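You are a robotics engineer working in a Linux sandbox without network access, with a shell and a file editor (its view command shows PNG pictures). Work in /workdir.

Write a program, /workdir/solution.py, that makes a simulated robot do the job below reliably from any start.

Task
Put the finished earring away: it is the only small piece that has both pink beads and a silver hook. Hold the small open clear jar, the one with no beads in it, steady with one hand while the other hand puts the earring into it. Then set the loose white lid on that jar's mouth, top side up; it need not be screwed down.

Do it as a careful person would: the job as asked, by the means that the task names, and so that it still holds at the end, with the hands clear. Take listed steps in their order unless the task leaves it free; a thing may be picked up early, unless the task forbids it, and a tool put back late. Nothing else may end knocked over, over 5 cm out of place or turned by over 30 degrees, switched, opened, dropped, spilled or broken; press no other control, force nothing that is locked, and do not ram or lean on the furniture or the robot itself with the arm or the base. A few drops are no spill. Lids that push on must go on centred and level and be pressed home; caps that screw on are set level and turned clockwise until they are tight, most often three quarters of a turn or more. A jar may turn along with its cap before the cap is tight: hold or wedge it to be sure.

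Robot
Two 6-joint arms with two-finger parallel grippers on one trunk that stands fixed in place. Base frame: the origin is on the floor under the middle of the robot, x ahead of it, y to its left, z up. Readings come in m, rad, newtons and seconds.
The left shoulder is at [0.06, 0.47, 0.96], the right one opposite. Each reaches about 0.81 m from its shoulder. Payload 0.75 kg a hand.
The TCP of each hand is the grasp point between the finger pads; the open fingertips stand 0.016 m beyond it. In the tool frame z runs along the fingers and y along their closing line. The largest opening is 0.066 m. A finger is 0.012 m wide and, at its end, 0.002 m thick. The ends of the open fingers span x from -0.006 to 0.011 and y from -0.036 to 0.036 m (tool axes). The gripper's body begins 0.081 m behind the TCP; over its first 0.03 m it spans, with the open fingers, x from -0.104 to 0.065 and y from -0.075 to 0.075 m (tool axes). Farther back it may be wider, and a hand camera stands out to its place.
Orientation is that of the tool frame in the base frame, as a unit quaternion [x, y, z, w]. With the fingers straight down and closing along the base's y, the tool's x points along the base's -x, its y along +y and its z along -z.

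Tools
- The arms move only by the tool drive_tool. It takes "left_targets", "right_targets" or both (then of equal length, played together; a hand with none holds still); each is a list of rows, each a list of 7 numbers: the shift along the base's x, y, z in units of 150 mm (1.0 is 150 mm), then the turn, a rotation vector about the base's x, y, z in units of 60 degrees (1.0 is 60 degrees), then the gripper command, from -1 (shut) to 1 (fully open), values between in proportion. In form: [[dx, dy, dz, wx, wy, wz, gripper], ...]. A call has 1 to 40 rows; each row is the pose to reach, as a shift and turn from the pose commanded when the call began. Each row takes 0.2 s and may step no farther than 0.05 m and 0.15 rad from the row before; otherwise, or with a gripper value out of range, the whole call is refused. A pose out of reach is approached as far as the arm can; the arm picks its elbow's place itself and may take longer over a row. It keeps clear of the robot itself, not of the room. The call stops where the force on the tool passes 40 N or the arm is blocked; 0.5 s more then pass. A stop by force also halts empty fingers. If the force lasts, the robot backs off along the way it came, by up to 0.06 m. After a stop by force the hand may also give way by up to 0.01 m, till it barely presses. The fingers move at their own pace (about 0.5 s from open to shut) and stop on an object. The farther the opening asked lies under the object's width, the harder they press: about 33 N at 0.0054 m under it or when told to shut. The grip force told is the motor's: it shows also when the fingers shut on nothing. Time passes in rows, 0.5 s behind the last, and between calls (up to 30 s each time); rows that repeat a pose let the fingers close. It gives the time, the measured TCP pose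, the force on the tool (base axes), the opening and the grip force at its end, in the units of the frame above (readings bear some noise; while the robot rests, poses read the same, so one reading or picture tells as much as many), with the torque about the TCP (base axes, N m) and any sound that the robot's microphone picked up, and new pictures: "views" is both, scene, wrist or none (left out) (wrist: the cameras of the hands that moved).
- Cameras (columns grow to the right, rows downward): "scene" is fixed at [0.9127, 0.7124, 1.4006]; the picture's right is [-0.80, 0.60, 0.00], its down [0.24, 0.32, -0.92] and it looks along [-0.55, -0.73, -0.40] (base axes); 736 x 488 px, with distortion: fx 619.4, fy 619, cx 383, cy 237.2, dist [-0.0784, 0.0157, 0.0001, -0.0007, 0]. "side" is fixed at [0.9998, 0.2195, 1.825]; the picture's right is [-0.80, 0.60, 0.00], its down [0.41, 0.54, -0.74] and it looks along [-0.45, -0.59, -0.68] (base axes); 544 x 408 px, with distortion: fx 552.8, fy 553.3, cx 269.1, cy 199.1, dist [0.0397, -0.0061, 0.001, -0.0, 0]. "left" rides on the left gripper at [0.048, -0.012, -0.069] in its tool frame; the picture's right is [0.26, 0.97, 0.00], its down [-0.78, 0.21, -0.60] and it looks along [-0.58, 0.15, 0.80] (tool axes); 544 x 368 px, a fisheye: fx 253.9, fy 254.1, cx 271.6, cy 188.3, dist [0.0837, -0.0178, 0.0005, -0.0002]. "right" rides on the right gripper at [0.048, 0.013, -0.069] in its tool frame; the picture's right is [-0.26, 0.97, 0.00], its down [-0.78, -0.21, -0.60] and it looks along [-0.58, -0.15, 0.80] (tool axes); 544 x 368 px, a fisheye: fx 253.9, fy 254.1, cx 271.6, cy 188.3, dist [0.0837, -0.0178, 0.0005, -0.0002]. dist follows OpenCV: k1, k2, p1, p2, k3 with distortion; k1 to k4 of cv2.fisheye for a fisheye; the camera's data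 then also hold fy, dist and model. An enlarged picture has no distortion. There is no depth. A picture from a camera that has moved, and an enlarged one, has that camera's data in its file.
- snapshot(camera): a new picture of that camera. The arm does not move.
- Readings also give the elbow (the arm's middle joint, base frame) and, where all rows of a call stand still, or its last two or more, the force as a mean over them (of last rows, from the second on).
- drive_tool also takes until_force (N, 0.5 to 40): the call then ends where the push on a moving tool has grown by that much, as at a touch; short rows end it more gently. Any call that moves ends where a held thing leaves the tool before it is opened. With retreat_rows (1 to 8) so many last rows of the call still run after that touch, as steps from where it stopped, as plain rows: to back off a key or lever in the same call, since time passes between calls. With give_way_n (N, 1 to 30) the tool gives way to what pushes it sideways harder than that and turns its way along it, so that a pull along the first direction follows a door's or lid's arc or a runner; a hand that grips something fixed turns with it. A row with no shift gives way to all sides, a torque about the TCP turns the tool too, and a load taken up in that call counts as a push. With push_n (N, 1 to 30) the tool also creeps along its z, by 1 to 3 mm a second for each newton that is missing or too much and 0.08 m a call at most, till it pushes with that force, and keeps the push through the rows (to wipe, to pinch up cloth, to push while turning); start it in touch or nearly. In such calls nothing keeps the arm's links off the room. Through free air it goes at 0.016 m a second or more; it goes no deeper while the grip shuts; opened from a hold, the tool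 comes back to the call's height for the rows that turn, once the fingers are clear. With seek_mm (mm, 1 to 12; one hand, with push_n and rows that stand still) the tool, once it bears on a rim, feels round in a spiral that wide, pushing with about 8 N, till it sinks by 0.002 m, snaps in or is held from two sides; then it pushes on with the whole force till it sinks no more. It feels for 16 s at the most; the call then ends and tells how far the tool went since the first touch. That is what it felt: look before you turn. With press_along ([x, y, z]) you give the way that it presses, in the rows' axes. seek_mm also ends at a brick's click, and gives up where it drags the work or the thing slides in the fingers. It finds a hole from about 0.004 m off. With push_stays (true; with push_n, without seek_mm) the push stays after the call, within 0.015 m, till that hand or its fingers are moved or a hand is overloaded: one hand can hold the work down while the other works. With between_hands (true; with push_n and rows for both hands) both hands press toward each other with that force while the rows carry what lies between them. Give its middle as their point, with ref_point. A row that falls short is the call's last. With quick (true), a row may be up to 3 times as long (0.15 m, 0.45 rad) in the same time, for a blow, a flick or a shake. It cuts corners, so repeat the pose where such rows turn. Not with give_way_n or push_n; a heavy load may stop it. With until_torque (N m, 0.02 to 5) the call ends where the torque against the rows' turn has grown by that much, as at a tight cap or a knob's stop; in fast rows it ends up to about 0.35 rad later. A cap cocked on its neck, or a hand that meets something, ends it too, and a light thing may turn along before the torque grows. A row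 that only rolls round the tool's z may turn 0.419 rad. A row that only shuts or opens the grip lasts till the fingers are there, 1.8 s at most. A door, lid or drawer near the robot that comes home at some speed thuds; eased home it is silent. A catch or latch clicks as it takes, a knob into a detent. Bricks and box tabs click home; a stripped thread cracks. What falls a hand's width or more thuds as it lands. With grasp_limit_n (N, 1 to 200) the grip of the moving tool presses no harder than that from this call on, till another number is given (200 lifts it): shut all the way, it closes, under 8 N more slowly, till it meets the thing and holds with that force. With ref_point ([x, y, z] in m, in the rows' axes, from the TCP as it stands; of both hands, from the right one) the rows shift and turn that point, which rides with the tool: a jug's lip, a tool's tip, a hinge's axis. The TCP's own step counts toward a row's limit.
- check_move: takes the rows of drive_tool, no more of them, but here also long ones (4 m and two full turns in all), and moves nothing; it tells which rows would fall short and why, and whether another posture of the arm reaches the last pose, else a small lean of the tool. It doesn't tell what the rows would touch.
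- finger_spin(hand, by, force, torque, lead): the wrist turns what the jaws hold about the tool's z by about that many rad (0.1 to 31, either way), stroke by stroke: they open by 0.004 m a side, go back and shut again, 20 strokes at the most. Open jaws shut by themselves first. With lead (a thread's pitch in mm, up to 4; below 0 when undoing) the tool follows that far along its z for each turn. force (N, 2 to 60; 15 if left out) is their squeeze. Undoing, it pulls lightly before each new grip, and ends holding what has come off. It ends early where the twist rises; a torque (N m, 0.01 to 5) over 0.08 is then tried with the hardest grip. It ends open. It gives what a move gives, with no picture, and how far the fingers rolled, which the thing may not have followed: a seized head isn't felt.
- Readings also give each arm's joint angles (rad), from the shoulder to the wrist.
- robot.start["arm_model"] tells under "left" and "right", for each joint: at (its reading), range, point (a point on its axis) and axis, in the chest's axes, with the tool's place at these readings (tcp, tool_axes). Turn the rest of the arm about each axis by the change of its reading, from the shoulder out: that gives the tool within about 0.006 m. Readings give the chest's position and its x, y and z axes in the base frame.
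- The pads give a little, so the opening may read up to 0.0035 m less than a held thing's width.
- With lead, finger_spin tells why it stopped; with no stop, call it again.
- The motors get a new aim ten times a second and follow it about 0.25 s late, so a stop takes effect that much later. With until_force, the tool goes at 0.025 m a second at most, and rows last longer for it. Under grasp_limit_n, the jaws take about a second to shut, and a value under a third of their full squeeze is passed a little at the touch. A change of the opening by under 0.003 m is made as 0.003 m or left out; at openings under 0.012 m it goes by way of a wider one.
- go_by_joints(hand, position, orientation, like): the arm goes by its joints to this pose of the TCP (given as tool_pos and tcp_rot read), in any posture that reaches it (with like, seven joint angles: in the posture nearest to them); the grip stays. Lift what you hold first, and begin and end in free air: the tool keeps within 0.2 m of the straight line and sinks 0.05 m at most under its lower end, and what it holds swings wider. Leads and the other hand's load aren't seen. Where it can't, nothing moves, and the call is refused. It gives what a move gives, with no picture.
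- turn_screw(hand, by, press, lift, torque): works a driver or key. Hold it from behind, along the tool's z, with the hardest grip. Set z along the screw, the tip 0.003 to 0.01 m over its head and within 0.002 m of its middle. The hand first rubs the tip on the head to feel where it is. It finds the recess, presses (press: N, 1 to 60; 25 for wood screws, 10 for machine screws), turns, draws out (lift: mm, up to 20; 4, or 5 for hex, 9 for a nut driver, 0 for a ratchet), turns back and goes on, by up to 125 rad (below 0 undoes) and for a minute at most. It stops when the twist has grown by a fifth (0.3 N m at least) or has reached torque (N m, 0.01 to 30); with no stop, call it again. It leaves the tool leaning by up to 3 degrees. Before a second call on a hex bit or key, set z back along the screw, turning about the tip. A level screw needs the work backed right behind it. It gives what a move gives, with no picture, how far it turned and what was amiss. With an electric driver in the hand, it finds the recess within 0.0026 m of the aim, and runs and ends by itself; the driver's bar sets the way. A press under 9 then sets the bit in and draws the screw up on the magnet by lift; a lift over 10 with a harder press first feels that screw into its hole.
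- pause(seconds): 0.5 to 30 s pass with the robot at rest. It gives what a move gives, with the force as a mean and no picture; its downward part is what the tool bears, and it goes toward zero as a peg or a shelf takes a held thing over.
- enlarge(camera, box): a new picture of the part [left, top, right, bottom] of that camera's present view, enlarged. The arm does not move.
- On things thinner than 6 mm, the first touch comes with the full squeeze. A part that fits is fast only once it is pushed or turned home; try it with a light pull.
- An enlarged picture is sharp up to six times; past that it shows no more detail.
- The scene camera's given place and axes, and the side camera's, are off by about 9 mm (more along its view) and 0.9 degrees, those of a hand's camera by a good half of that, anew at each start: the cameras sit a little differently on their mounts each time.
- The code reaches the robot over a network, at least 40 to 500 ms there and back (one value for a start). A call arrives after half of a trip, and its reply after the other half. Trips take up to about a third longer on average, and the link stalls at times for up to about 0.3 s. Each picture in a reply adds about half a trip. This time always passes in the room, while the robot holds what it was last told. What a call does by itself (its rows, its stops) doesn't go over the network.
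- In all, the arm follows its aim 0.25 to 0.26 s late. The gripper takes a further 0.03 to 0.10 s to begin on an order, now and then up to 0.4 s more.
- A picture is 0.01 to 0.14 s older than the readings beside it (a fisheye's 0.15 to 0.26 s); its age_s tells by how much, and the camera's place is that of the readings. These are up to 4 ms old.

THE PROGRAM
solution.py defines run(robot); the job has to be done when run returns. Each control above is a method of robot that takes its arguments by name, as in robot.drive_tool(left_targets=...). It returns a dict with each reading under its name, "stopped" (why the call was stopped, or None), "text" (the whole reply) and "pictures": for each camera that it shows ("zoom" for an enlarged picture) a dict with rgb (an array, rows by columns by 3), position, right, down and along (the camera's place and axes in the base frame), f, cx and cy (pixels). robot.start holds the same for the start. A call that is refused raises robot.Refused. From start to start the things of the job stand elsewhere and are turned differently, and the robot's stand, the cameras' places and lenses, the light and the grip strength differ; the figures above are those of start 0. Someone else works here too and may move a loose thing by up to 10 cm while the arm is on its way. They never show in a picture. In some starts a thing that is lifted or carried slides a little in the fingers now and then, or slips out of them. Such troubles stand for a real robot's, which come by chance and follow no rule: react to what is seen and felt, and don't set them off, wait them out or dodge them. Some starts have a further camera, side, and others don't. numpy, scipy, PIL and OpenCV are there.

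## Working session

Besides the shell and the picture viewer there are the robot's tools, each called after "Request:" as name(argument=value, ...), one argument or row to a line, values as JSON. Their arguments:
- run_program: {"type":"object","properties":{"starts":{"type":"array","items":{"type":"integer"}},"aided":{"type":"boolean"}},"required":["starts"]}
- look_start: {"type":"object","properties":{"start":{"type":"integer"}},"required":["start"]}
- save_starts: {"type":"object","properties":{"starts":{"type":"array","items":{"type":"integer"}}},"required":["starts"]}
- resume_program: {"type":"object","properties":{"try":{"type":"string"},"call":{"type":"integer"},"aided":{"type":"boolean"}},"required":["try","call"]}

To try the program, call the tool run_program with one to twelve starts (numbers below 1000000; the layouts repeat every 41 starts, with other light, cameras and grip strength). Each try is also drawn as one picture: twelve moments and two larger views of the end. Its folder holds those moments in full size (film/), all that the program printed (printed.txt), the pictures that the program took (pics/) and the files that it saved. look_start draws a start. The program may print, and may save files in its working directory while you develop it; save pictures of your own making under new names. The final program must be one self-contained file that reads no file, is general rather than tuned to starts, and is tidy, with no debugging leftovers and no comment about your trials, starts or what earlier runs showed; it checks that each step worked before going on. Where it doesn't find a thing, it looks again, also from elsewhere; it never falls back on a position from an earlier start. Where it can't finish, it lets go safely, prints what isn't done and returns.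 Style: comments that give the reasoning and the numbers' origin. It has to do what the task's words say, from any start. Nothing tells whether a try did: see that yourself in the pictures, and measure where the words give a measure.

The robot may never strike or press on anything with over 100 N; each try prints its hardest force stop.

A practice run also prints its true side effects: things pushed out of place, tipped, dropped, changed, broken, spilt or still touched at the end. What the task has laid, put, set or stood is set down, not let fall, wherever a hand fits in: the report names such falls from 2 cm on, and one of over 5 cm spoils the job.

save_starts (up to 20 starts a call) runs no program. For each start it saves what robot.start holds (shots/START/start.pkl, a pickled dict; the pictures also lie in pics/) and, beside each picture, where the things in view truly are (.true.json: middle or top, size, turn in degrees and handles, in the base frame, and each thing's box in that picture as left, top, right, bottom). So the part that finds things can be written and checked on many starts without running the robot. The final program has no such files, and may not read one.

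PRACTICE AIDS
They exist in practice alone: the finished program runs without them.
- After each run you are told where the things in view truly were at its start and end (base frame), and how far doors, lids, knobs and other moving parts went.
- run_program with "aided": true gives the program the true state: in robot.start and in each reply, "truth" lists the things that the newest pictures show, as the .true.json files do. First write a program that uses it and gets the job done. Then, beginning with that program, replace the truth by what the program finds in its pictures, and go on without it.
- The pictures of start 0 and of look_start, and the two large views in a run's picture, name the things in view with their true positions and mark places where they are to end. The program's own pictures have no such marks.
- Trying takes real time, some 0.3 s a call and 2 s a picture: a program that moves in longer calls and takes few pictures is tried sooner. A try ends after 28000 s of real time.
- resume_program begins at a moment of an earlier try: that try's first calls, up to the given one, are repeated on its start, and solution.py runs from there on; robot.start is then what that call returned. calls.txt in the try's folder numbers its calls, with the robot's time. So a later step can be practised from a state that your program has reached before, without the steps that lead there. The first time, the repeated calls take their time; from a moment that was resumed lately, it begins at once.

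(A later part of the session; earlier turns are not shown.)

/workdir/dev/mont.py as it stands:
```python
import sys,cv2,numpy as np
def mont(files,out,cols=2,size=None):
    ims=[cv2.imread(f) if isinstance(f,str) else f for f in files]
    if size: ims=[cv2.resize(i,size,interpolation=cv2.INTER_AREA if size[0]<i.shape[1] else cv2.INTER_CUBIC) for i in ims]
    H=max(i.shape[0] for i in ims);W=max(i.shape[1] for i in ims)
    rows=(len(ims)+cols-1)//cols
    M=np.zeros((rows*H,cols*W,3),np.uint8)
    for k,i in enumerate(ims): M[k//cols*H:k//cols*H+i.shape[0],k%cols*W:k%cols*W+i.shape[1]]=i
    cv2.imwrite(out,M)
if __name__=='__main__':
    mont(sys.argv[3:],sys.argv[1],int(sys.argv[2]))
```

View /workdir/v/a.png

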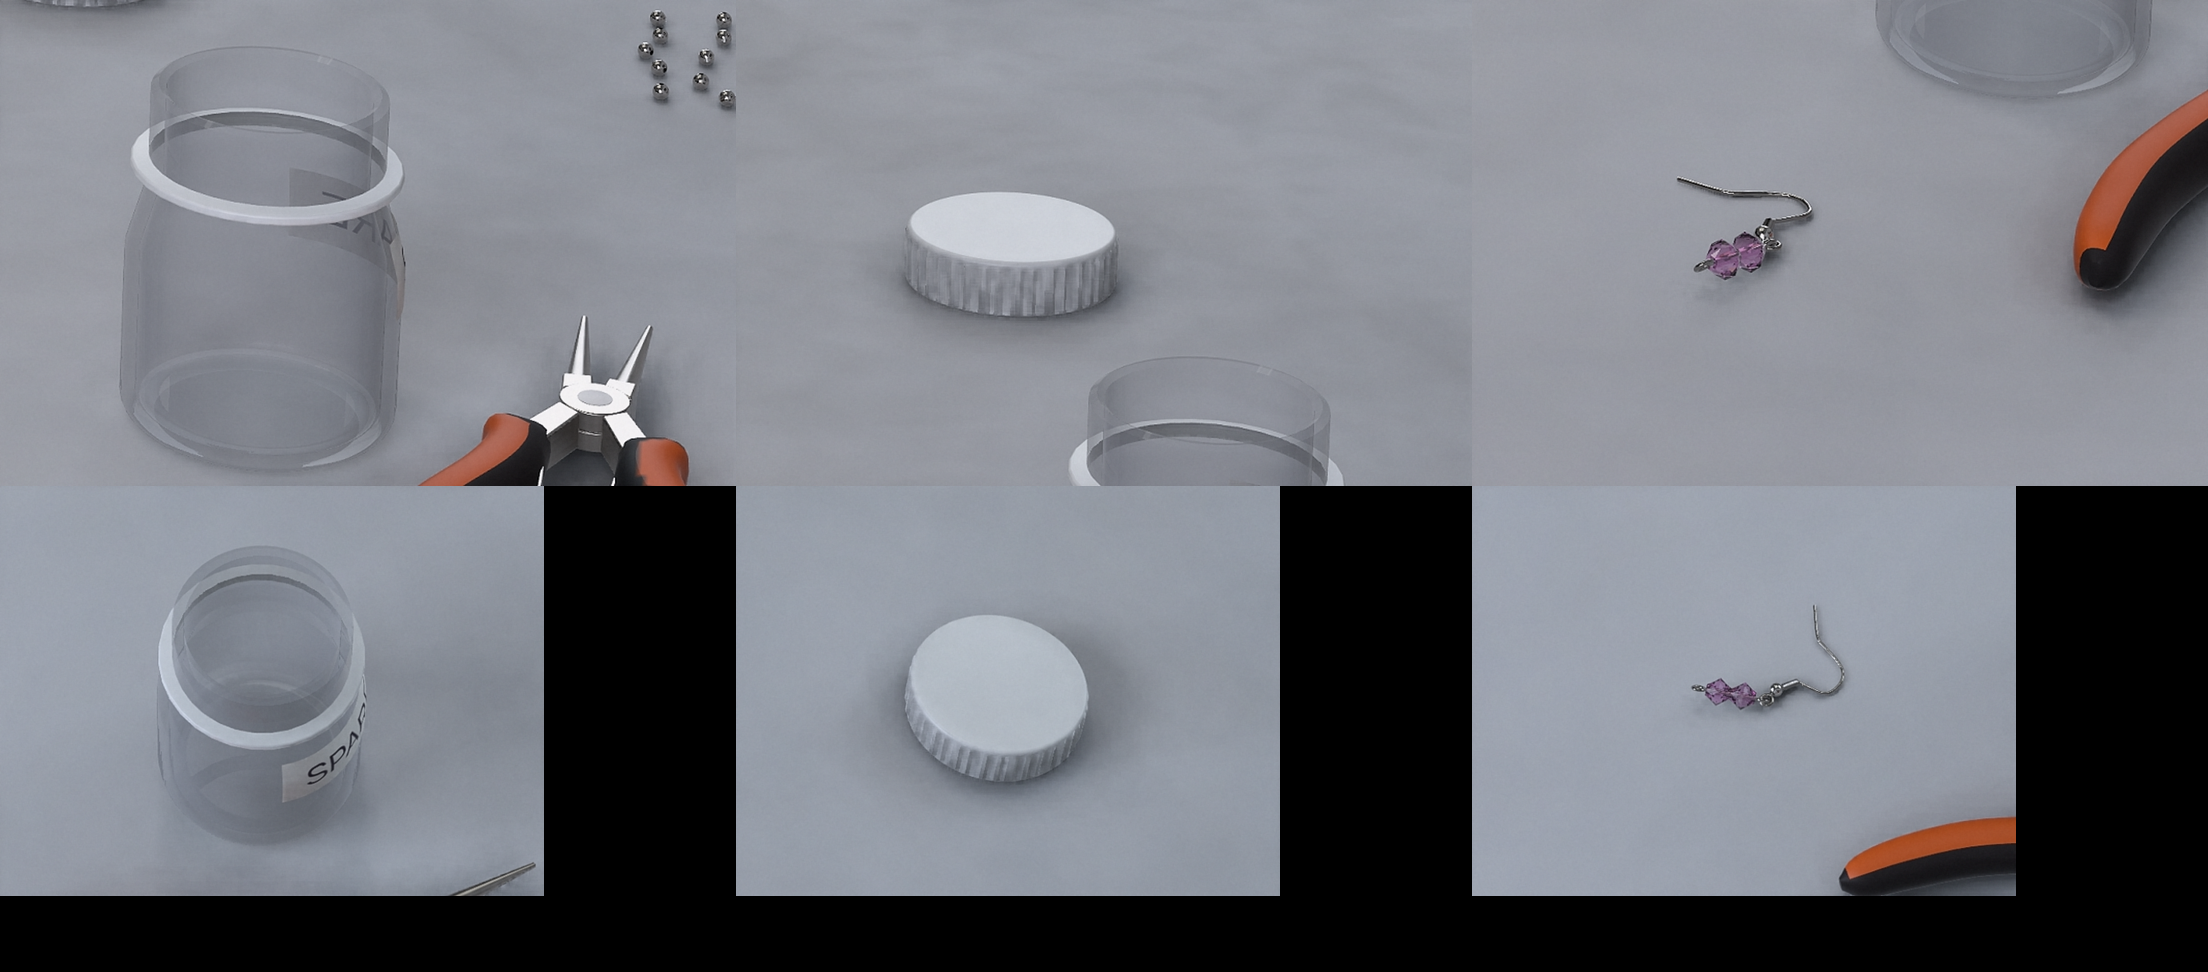

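View /workdir/v/b.png

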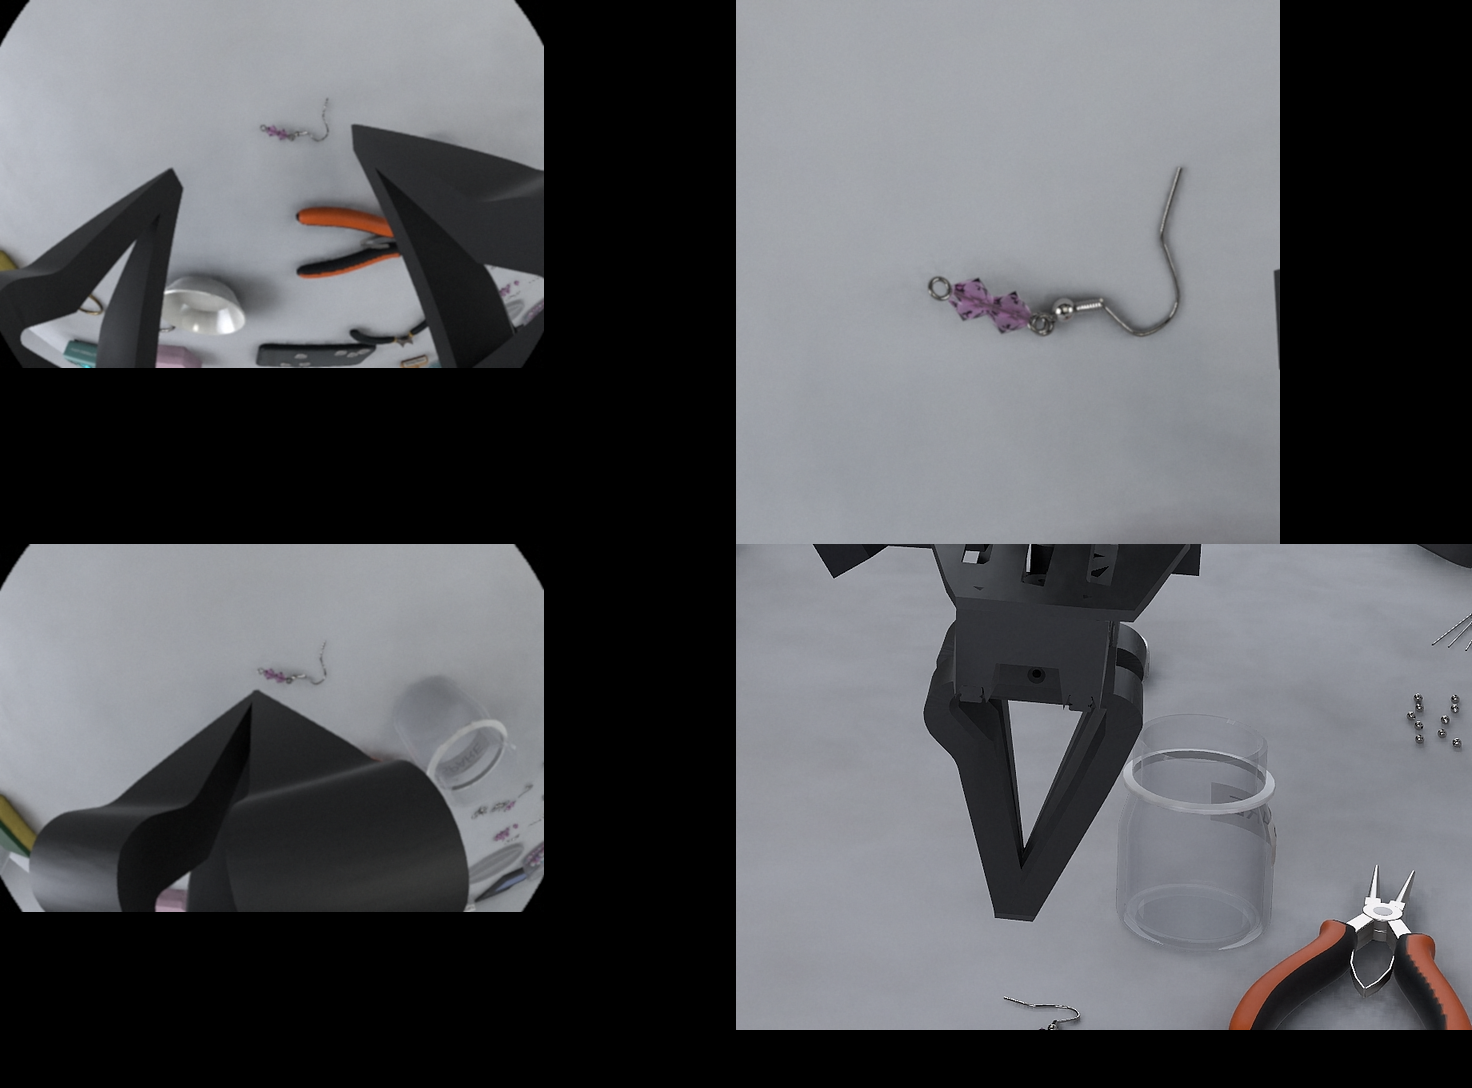

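```bash
cd /workdir && cat > dev/lib0.py <<'E'
import numpy as np, pickle, cv2
from scipy.spatial.transform import Rotation as R
np.set_printoptions(precision=4,suppress=True,linewidth=200)
def proj(c, P):
    d=np.asarray(P,float)-c['position']; x,y,z=d@c['right'],d@c['down'],d@c['along']
    fy=c.get('fy',c['f'])
    if c.get('model')=='fisheye':
        r=np.hypot(x,y)+1e-12;t=np.arctan2(r,z);k=c['dist'];td=t*(1+k[0]*t**2+k[1]*t**4+k[2]*t**6+k[3]*t**8)
        return np.stack([c['cx']+c['f']*td*x/r,c['cy']+fy*td*y/r],-1)
    x=x/z;y=y/z;r2=x*x+y*y;k=c.get('dist',[0,0]);s=1+k[0]*r2+k[1]*r2*r2
    return np.stack([c['cx']+c['f']*x*s,c['cy']+fy*y*s],-1)
DOWN=np.diag([-1.,1,-1])
def rz(a): return R.from_euler('z',a,degrees=True).as_matrix()
def ry(a): return R.from_euler('y',a,degrees=True).as_matrix()
def rx(a): return R.from_euler('x',a,degrees=True).as_matrix()
class Arm:
    def __init__(s,robot,h):
        s.r=robot;s.h=h;st=robot.start
        s.p=np.array(st[h+'_tool_pos']);s.R=R.from_quat(st[h+'_tcp_rot']).as_matrix();s.g=1;s.last=st
    def rows(s,p=None,Rm=None,g=None,step=0.03,hold=0):
        p=s.p if p is None else np.array(p,float);Rm=s.R if Rm is None else Rm
        g=s.g if g is None else g
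        w=R.from_matrix(Rm@s.R.T).as_rotvec();d=p-s.p
        n=int(max(np.linalg.norm(d)/step,np.linalg.norm(w)/0.12))+1
        return [list(d*k/0.15)+list(w*k/np.radians(60))+[g] for k in list((np.arange(n)+1)/n)+[1]*hold],p,Rm,g
    def go(s,p=None,Rm=None,g=None,step=0.03,hold=0,**kw):
        rows,s.p,s.R,s.g=s.rows(p,Rm,g,step,hold)
        s.last=s.r.drive_tool(**{s.h+'_targets':rows},**kw)
        if s.last['stopped']: print('STOP',s.last['stopped'])
        return s.last
    @property
    def pos(s): return np.array(s.last[s.h+'_tool_pos'])
    @property
    def rot(s): return R.from_quat(s.last[s.h+'_tcp_rot']).as_matrix()
    @property
    def q(s): return np.array(s.last[s.h+'_joint angles'])
def zoom(robot,cam,c,P,w,asp=0.66):
    u=proj(c,P);H,W=c['rgb'].shape[:2]
    b=[int(max(0,u[0]-w)),int(max(0,u[1]-w*asp)),int(min(W,u[0]+w)),int(min(H,u[1]+w*asp))]
    r=robot.enlarge(camera=cam,box=b);r['box']=b;return r
E
cat > solution.py <<'E'
import sys; sys.path.insert(0,'/workdir/dev')
from lib0 import *
def run(robot):
    s=robot.start;log=[]
    L=Arm(robot,'left');A=Arm(robot,'right')
    L.go([0.25,0.45,1.1])
    c=s['pictures']['scene']
    P=np.array([0.50,-0.10,0.97])
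    v=P+[0,0,0.06]-c['position'];az=np.degrees(np.arctan2(v[1],v[0]))-90
    for yaw,g in ((0,-0.82),(45,-0.82),(90,-0.82),(90,1),(-90,0.4)):
        A.go(P,rz(az+yaw)@DOWN,g,hold=3)
        r=zoom(robot,'scene',c,A.pos+[0,0,0.085],165);r['pose']=(A.pos,A.rot);log.append(r)
        r=zoom(robot,'scene',c,A.pos+[0,0,0.025],75);r['pose']=(A.pos,A.rot);log.append(r)
    A.go([0.40,-0.2,0.9],DOWN,1)
    print('friction')
    for d in ([0,0,0],[0,0,0],[0,0,0],[.002,0,0],[.002,0,0],[.002,0,0],[.002,0,0],[-.002,0,0],[-.002,0,0],[-.002,0,0],[-.002,0,0],[-.002,0,0],[0,0,-.002],[0,0,-.002],[0,0,-.002],[0,0,-.002],[0,0,.002],[0,0,.002],[0,0,.002],[0,0,.002],[0,.002,0],[0,.002,0],[0,.002,0],[0,.002,0],[0,-.002,0],[0,-.002,0],[0,-.002,0],[0,-.002,0]):
        r=A.go(A.p+d);print(r['t'],A.p,(A.pos-A.p)*1000,np.degrees(R.from_matrix(A.rot@A.R.T).as_rotvec()).round(1),r['right_force'])
    for i in range(4):
        r=A.last=robot.pause(seconds=3);print(r['t'],A.p,(A.pos-A.p)*1000,r['right_force'])
    print(robot.check_move(right_targets=[[0,1,0,0,0,0,1],[0,2,0,0,0,0,1],[-1,4,1,0,0,0,1],[3,4,1,0,0,0,1]]))
    pickle.dump(log,open('log.pkl','wb'))
E
```

```text
(no output)
```

Request:
run_program(
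  starts=[3],
)

```text
start 3: the program ran to its end; ended at 81 s after 50 calls; force stops 0; side effects: none; picture: runs/006_start3/film.png
truly, at the start (base frame, m): spare bead jar middle [0.442, -0.079, 0.789], turned 125.0 degrees; bead earring middle [0.407, -0.15, 0.761], turned 1.0 degrees; jar lid middle [0.38, 0.12, 0.766], turned -90.0 degrees; bead drop middle [0.41, -0.166, 0.763], turned to -60.6 degrees (shut -125.0, open 125.0); ear hook middle [0.542, 0.155, 0.761], turned -35.0 degrees; ear hook middle [0.555, 0.076, 0.761], turned -29.0 degrees; sorting dish middle [0.55, -0.25, 0.772], turned -90.0 degrees; bead link middle [0.572, 0.063, 0.763], turned 66.0 degrees; ear hook middle [0.57, 0.045, 0.761], turned -92.0 degrees; round-nose pliers handle middle [0.482, -0.105, 0.766], turned to -0.0 degrees (shut 0.0, open 15.0); ear hook middle [0.571, 0.02, 0.761], turned 9.0 degrees; ear hook middle [0.57, 0.019, 0.761], turned -166.0 degrees; round-nose pliers middle [0.507, -0.101, 0.766], turned -90.0 degrees; ear hook middle [0.587, 0.141, 0.761], turned -1.0 degrees; steel bangle middle [0.6, -0.335, 0.762], turned -90.0 degrees; bead link middle [0.631, 0.096, 0.763], turned 101.0 degrees
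truly, at the end (base frame, m): spare bead jar middle [0.442, -0.079, 0.789], turned 125.0 degrees; bead earring middle [0.407, -0.15, 0.761], turned 1.0 degrees; jar lid middle [0.38, 0.12, 0.766], turned -90.0 degrees; bead drop middle [0.41, -0.166, 0.763], turned to -60.6 degrees (shut -125.0, open 125.0); round-nose pliers handle middle [0.482, -0.105, 0.766], turned to -0.0 degrees (shut 0.0, open 15.0); round-nose pliers middle [0.507, -0.101, 0.766], turned -90.0 degrees; sorting dish middle [0.55, -0.25, 0.772], turned -90.0 degrees; steel bangle middle [0.6, -0.335, 0.762], turned -90.0 degrees; brass bangle middle [0.57, -0.42, 0.762], turned -90.0 degrees; ear hook middle [0.571, 0.02, 0.761], turned 9.0 degrees; ear hook middle [0.57, 0.019, 0.761], turned -166.0 degrees; ear hook middle [0.57, 0.045, 0.761], turned -92.0 degrees; heart charm middle [0.7, -0.172, 0.77], turned 20.0 degrees; heart charm middle [0.703, -0.122, 0.77], turned 25.0 degrees; bead link middle [0.572, 0.063, 0.763], turned 66.0 degrees; ear hook middle [0.555, 0.076, 0.761], turned -29.0 degrees
truly, parts that move: bead drop turns from -125 (shut) to 125 (open) degrees: -60.6 at the start, -60.6 to -60.6 on the way, -60.6 at the end; round-nose pliers handle turns from 0 (shut) to 15 (open) degrees: -0 at the start, -0 to -0 on the way, -0 at the end; kitchen scale tare button slides from 0 (shut) to 2 (open) mm: -0 at the start, -0 to -0 on the way, -0 at the end; flat-nose pliers handle turns from 0 (shut) to 24 (open) degrees: -0 at the start, -0 to -0 on the way, -0 at the end
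4 -0.2    0.9  ] [-9.1 -8.8 -7.2] [-0.7  0.6  0.1] [-6.0, -4.6, -6.8]
38.9 [ 0.406 -0.2    0.9  ] [-8.9 -8.8 -5.7] [-0.6  0.5  0.1] [-8.0, -5.3, -5.8]
40.0 [ 0.408 -0.2    0.9  ] [-8.8 -8.4 -3.3] [-0.3  0.2  0.1] [-8.4, -5.6, -3.9]
41.2 [ 0.406 -0.2    0.9  ] [-6.6 -8.3 -3. ] [-0.3  0.2  0.1] [0.3, 0.0, 0.4]
42.4 [ 0.404 -0.2    0.9  ] [-4.6 -8.2 -3. ] [-0.3  0.2  0.1] [8.1, 5.2, -0.1]
43.6 [ 0.402 -0.2    0.9  ] [-5.2 -8.2 -4.5] [-0.5  0.5  0.2] [10.8, 8.0, 0.9]
44.7 [ 0.4 -0.2  0.9] [-5.  -8.7 -6.3] [-0.7  0.6  0.2] [13.1, 8.5, -0.1]
45.9 [ 0.398 -0.2    0.9  ] [-5.5 -8.9 -8.5] [-0.9  0.9  0.2] [14.6, 10.7, -1.5]
47.0 [ 0.398 -0.2    0.898] [-6.2 -8.9 -7.3] [-0.8  0.9  0.2] [14.4, 10.3, -1.3]
48.2 [ 0.398 -0.2    0.896] [-6.4 -8.8 -6.3] [-0.7  0.8  0.2] [13.4, 9.5, -1.3]
49.3 [ 0.398 -0.2    0.894] [-6.  -8.4 -4.8] [-0.6  0.6  0.2] [12.2, 7.6, 0.1]
50.5 [ 0.398 -0.2    0.892] [-5.4 -7.6 -2.9] [-0.5  0.3  0.2] [9.0, 6.9, 2.3]
51.6 [ 0.398 -0.2    0.894] [-5.6 -7.7 -5. ] [-0.5  0.3  0.2] [4.7, 4.0, -1.7]
52.9 [ 0.398 -0.2    0.896] [-6.2 -8.1 -7. ] [-0.5  0.5  0.2] [4.4, 1.7, -4.0]
54.1 [ 0.398 -0.2    0.898] [-7.  -8.9 -8.7] [-0.7  0.7  0.2] [5.9, 3.7, -5.3]
55.2 [ 0.398 -0.2    0.9  ] [ -8.1  -9.4 -10.4] [-0.9  1.   0.2] [0.1, -0.2, -7.4]
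56.4 [ 0.398 -0.198  0.9  ] [-7.9 -9.9 -9.1] [-0.8  0.8  0.2] [-4.5, -4.3, -6.6]
57.6 [ 0.398 -0.196  0.9  ] [-7.2 -9.5 -6.9] [-0.6  0.6  0.2] [-5.5, -5.1, -5.3]
58.7 [ 0.398 -0.194  0.9  ] [-7.1 -9.5 -5.1] [-0.5  0.3  0.2] [-7.3, -6.6, -5.1]
59.9 [ 0.398 -0.192  0.9  ] [-6.7 -8.9 -3.3] [-0.3  0.2  0.2] [-7.7, -8.1, -3.2]
61.1 [ 0.398 -0.194  0.9  ] [-6.6 -6.7 -3.1] [-0.3  0.2  0.2] [2.0, 0.9, -1.1]
62.3 [ 0.398 -0.196  0.9  ] [-5.9 -5.8 -3. ] [-0.3  0.2  0.1] [5.1, 4.9, 0.4]
63.4 [ 0.398 -0.198  0.9  ] [-5.5 -4.5 -3.4] [-0.3  0.2  0.1] [8.1, 7.6, 0.1]
64.6 [ 0.398 -0.2    0.9  ] [-6.1 -5.  -4.9] [-0.5  0.5  0.1] [10.8, 9.9, -0.1]
68.5 [ 0.398 -0.2    0.9  ] [-6.5 -5.9 -5.2] [8.1, 7.8, -1.2]
72.4 [ 0.398 -0.2    0.9  ] [-6.6 -6.2 -5.2] [6.5, 6.1, -1.5]
76.4 [ 0.398 -0.2    0.9  ] [-6.7 -6.6 -5. ] [5.3, 4.8, -1.9]
80.4 [ 0.398 -0.2    0.9  ] [-6.7 -6.7 -4.8] [4.9, 4.5, -1.3]
{'stopped': None, 'text': 'right hand would fall short: row 2, 3, 4 (row 2: the arm is stretched; short by 0.078 m and 0.0 rad; no clear posture reaches the last pose from here)', 'right hand would fall short': 'row 2, 3, 4 (row 2: the arm is stretched; short by 0.078 m and 0.0 rad; no clear posture reaches the last pose from here)', 'pictures': {}}
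```

```bash
cd /workdir && head -8 runs/006_start3/printed.txt; cat > dev/t1.py <<'E'
from lib0 import *
from mont import mont
log=pickle.load(open('runs/006_start3/log.pkl','rb'))
ims=[]
for k,r in enumerate(log):
    c=r['pictures']['zoom'];p,Rm=r['pose']
    # re-project on the vertical plane through the TCP facing the camera, mm grid
    v=p-c['position'];v[2]=0;v/=np.linalg.norm(v);e=np.cross(v,[0,0,1])
    if k%2==0: s=2.4;a=np.arange(-125,125,1/s);b=np.arange(215,-25,-1/s)
    else: s=6;a=np.arange(-50,50,1/s);b=np.arange(75,-25,-1/s)
    A,B=np.meshgrid(a,b);P=p+A[...,None]*e/1000+B[...,None]*np.array([0,0,.001])
    u=proj(c,P).astype(np.float32);im=cv2.remap(c['rgb'][...,::-1].copy(),u[...,0],u[...,1],cv2.INTER_LINEAR)
    im=(255*(im/255.)**0.6).astype(np.uint8)
    st=20 if k%2==0 else 10
    for x in range(-120,121,st): cv2.line(im,(int((x-a[0])*s),0),(int((x-a[0])*s),999),(0,0,255) if x==0 else (0,200,200),1)
    for z in range(-20,221,st): cv2.line(im,(0,int((b[0]-z)*s)),(999,int((b[0]-z)*s)),(0,0,255) if z==0 else (0,200,200),1)
    ims.append(im);print(r['pose'][0])
mont([ims[i] for i in (0,4,6)],'v/a.png',3)
mont([ims[i] for i in (1,3,5)],'v/b.png',3)
E
PYTHONPATH=dev python dev/t1.py
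```

```text
friction
32.9 [ 0.4 -0.2  0.9] [-6.7 -8.1 -9.4] [-0.8  0.8  0.1] [9.7, 9.3, -3.2]
34.1 [ 0.4 -0.2  0.9] [-6.8 -8.2 -9.3] [-0.8  0.8  0.1] [9.2, 9.2, -3.4]
35.3 [ 0.4 -0.2  0.9] [-6.8 -8.3 -9.2] [-0.8  0.8  0.1] [8.9, 8.9, -3.1]
36.4 [ 0.402 -0.2    0.9  ] [-8.6 -8.6 -9. ] [-0.8  0.8  0.1] [0.2, 1.3, -5.8]
37.7 [ 0.404 -0.2    0.9  ] [-9.1 -8.8 -7.2] [-0.7  0.6  0.1] [-6.0, -4.6, -6.8]
38.9 [ 0.406 -0.2    0.9  ] [-8.9 -8.8 -5.7] [-0.6  0.5  0.1] [-8.0, -5.3, -5.8]
40.0 [ 0.408 -0.2    0.9  ] [-8.8 -8.4 -3.3] [-0.3  0.2  0.1] [-8.4, -5.6, -3.9]Traceback (most recent call last):
  File "/workdir/dev/t1.py", line 1, in <module>
    from lib0 import *
  File "/workdir/dev/lib0.py", line 1, in <module>
    import numpy as np, pickle, cv2
ModuleNotFoundError: No module named 'cv2'
```

View /workdir/v/a.png

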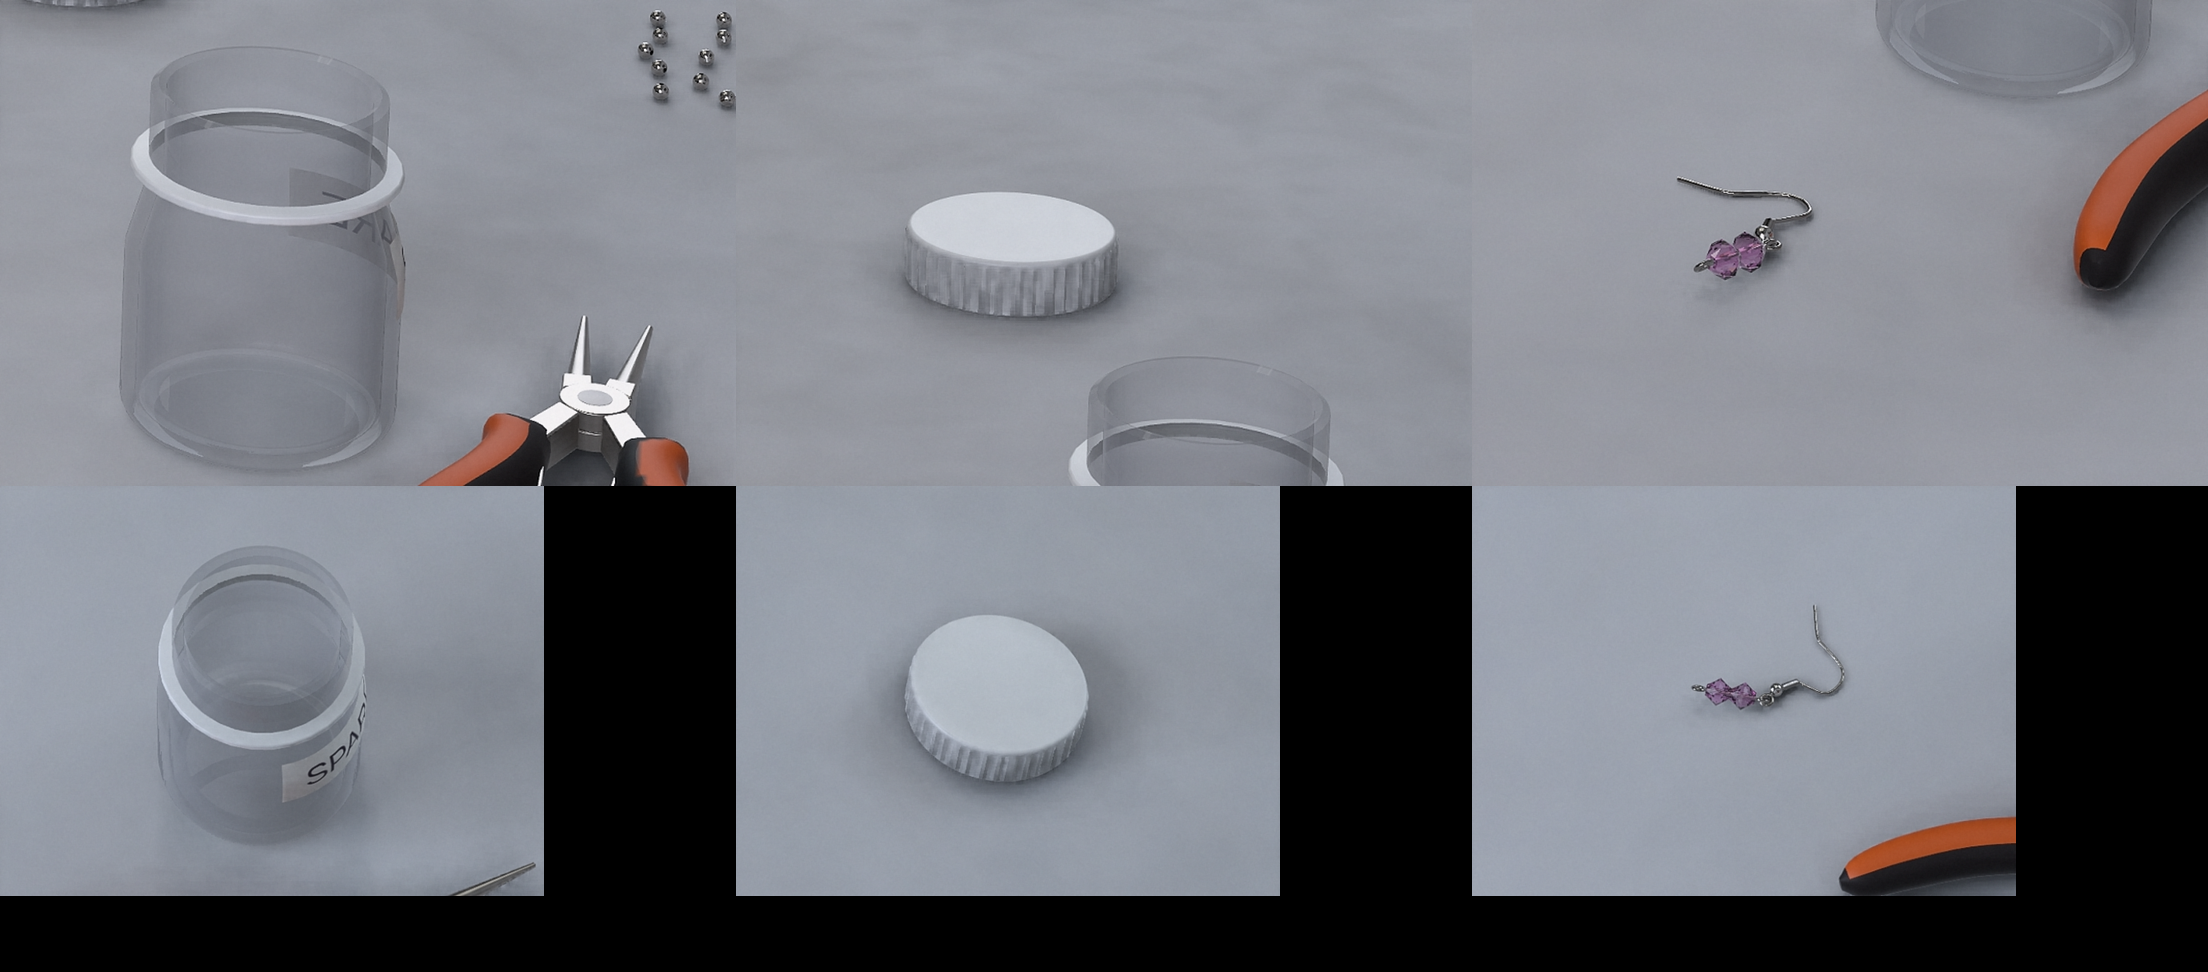

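View /workdir/v/b.png

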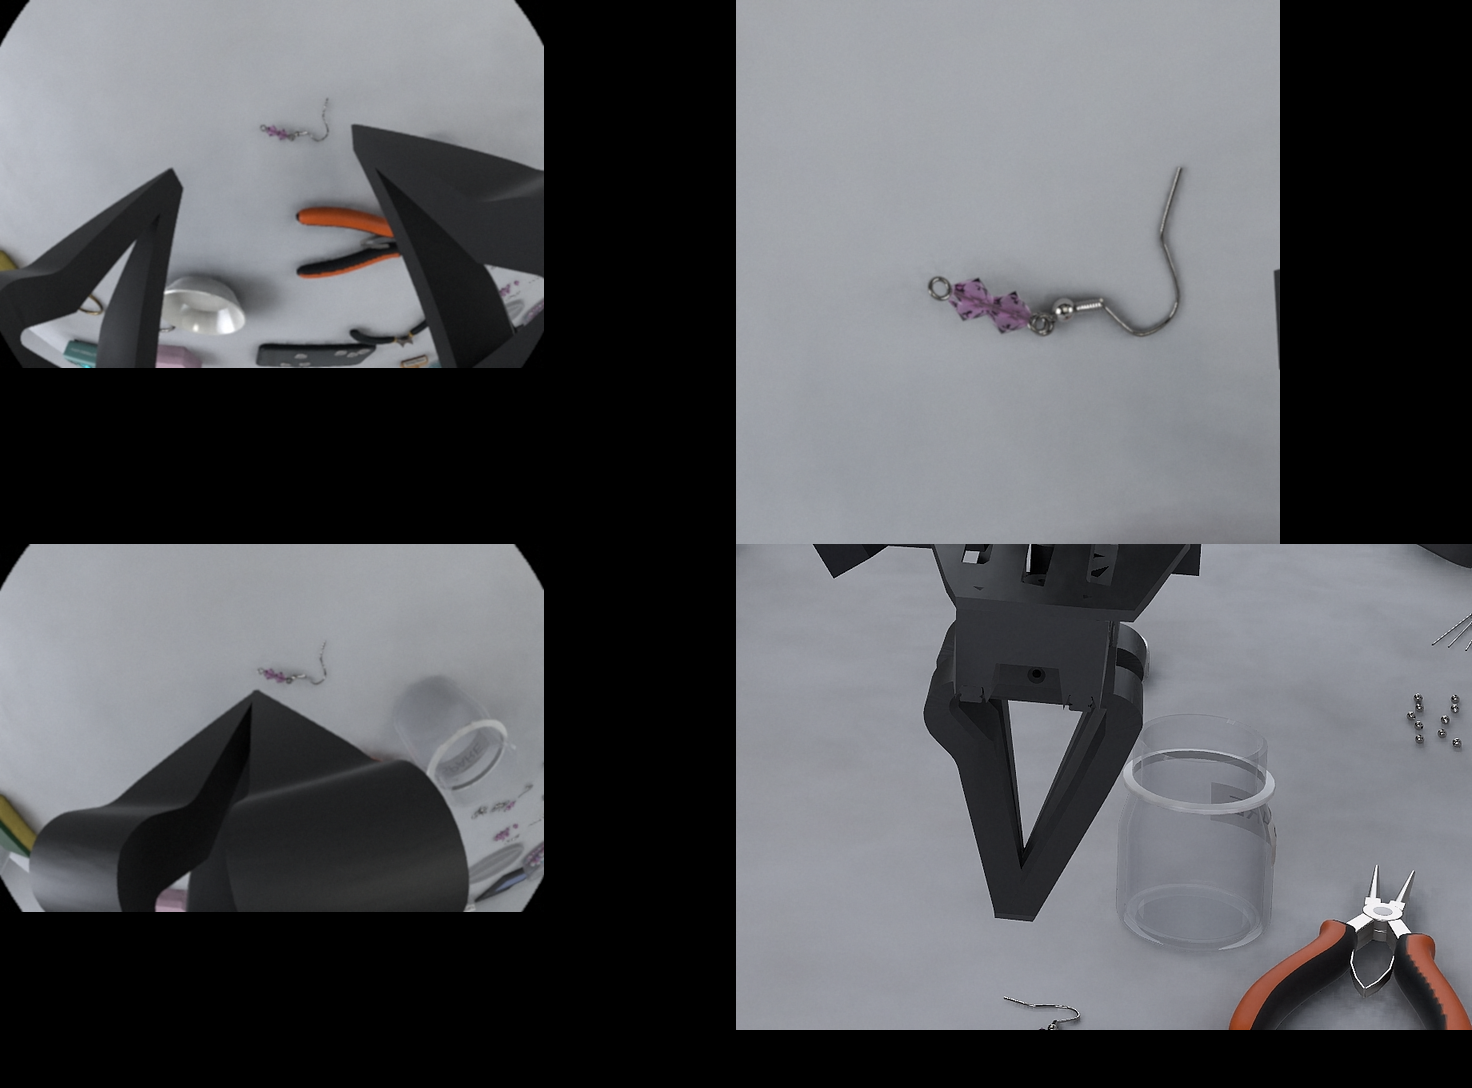

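```bash
cd /workdir && rm v/*.png; python dev/t1.py; ls v
```

```text
[ 0.4958 -0.1065  0.9716]
[ 0.4958 -0.1065  0.9716]
[ 0.495  -0.105   0.9668]
[ 0.495  -0.105   0.9668]
[ 0.4935 -0.1065  0.9703]
[ 0.4935 -0.1065  0.9703]
[ 0.4944 -0.1075  0.9702]
[ 0.4944 -0.1075  0.9702]
[ 0.4937 -0.1082  0.9564]
[ 0.4937 -0.1082  0.9564]
a.png
b.png
```

View /workdir/v/a.png

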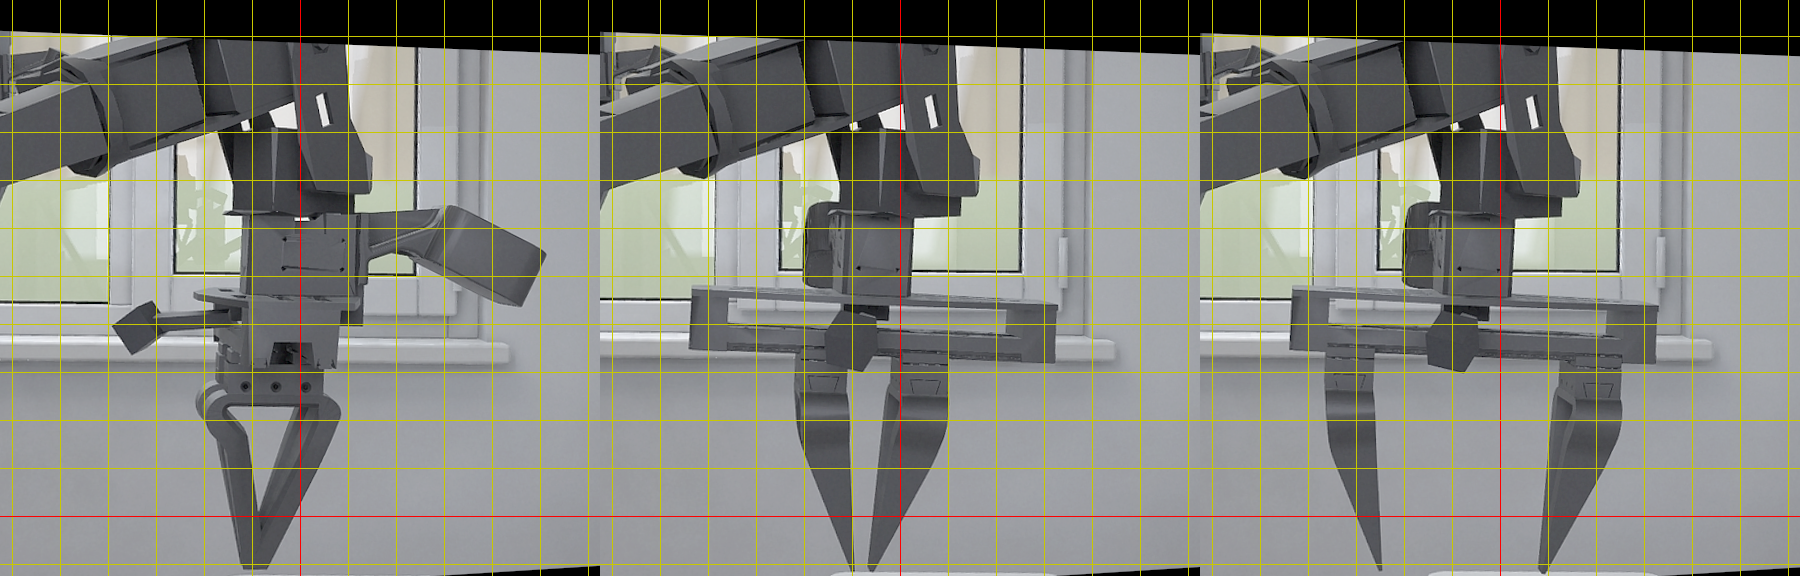

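View /workdir/v/b.png

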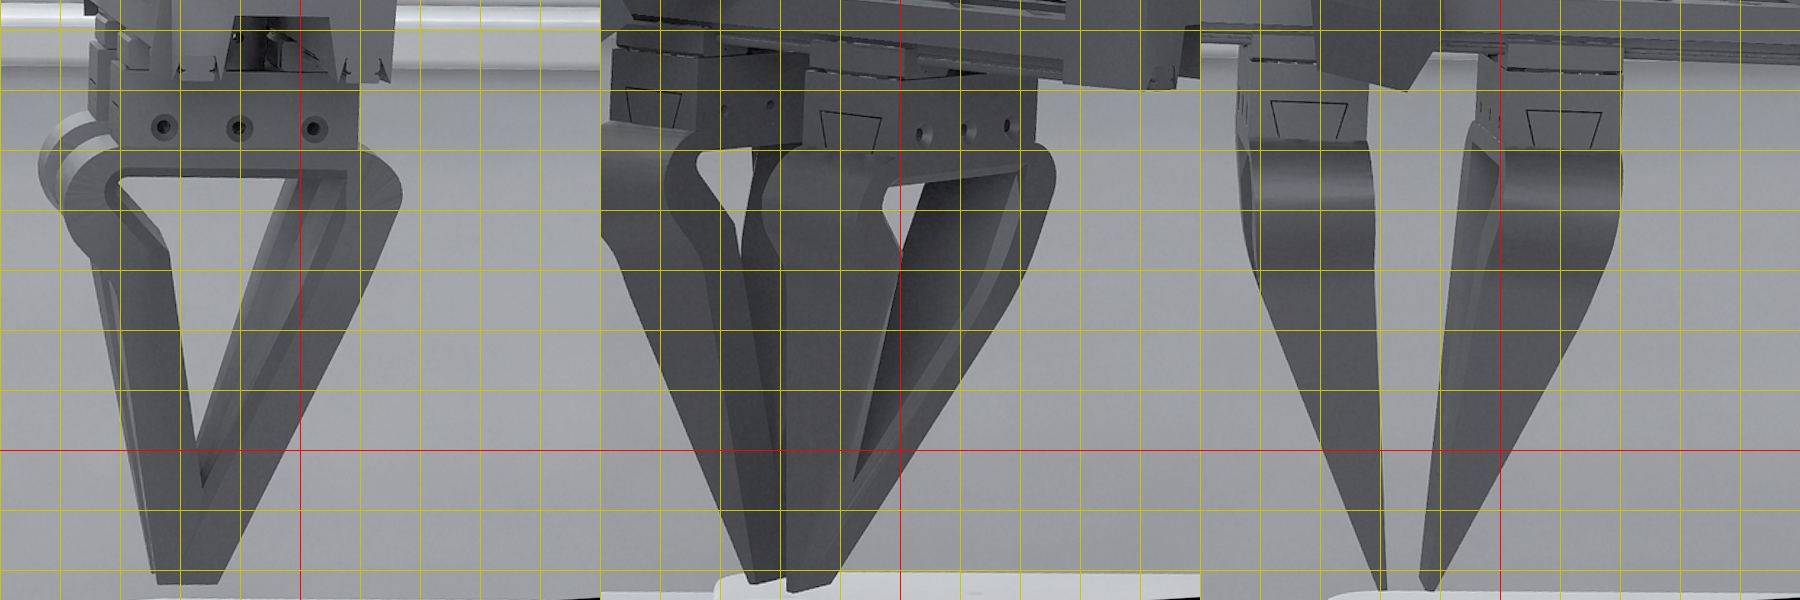

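```bash
cd /workdir && cat >> dev/lib0.py <<'E'
class Kin:
    def __init__(s,start,h):
        m=start['arm_model'][h];k=[0,1,3,4,5,6];s.k=k
        s.at=np.array(m['at'])[k];s.pt=np.array(m['point'])[k]+start['chest position'];s.ax=np.array(m['axis'])[k]
        s.ax/=np.linalg.norm(s.ax,axis=1)[:,None]
        s.tcp=np.array(m['tcp'])+start['chest position'];s.R0=R.from_matrix(np.array(m['tool_axes']).T).as_matrix();s.rng=np.array(m['range'])[k]
    def fk(s,q):
        Rm=np.eye(3);t=np.zeros(3);P=[];A=[]
        for j in range(6):
            P.append(Rm@s.pt[j]+t);A.append(Rm@s.ax[j])
            Rj=R.from_rotvec(s.ax[j]*(q[j]-s.at[j])).as_matrix()
            t=t+Rm@(s.pt[j]-Rj@s.pt[j]);Rm=Rm@Rj
        p=Rm@s.tcp+t;A=np.array(A);P=np.array(P)
        return p,Rm@s.R0,np.vstack([np.cross(A,p-P).T,A.T])
    def ik(s,p,Rm,q):
        q=np.array(q,float)
        for i in range(30):
            a,b,J=s.fk(q);e=np.r_[p-a,R.from_matrix(Rm@b.T).as_rotvec()]
            q+=np.linalg.solve(J.T@J+1e-5*np.eye(6),J.T@e)
        return q
E
cat > solution.py <<'E'
import sys; sys.path.insert(0,'/workdir/dev')
from lib0 import *
def run(robot):
    s=robot.start;log=[s]
    T={t['name']:np.array(t['centre']) for t in s['truth']}
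    jar=T['spare bead jar'];lid=T['jar lid'];ear=T.get('bead drop',T.get('bead earring'))
    L=Arm(robot,'left');A=Arm(robot,'right')
    def shot(arm,tag,p,Rm,g=1,z=None):
        r=arm.go(p,Rm,g,hold=2,views='wrist');r['tag']=tag;r['cmd']=(arm.p,arm.R);log.append(r)
        if z is not None:
            r2=zoom(robot,arm.h,r['pictures'][arm.h],z,80,1);r2['tag']=tag+'_z';log.append(r2)
    L.go([0.33,0.33,1.0])
    shot(A,'survey',[0.40,-0.12,0.97],ry(15)@DOWN)
    shot(A,'mid',(jar+ear)/2*[1,1,0]+[0,0,0.90],DOWN)
    shot(A,'jar',jar*[1,1,0]+[0,0,0.87],DOWN,z=jar+[0,0,0.018])
    shot(A,'jar2',jar*[1,1,0]+[0,0,0.87],rz(54)@ry(-20)@DOWN,g=-0.8,z=jar+[0,0,0.018])
    shot(A,'ear',ear*[1,1,0]+[0,0,0.87],rz(30)@ry(30)@DOWN,g=-0.3,z=ear)
    A.go([0.33,-0.35,1.0],DOWN,1)
    shot(L,'survey',[0.40,0.12,0.97],ry(15)@DOWN)
    shot(L,'lid',lid*[1,1,0]+[0,0,0.86],DOWN,z=lid)
    d=np.array([np.cos(np.radians(126)),np.sin(np.radians(126)),0])
    shot(L,'hold',jar*[1,1,0]+[0,0,0.87]+0.06*d,rz(-54)@ry(-65)@DOWN,z=jar)
    pickle.dump(log,open('log.pkl','wb'))
    L.go([0.33,0.33,1.0],DOWN)
    A.go([0.40,-0.15,0.87],DOWN,1)
    K=Kin(s,'right');q0=K.ik(A.p,A.R,A.q[K.k]);fr=[]
    for sg in [1,2,3,4,3,2,1,0,-1,-2,-3,-4,-3,-2,-1,0,1]:
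        q=q0+sg*0.008
        p,Rm,J=K.fk(q);A.go(p,Rm)
        fr.append(np.r_[sg*8,(K.ik(A.pos,A.rot,q)-q)*1000])
    print(np.array(fr).round(1).T)
E
```

```text
(no output)
```

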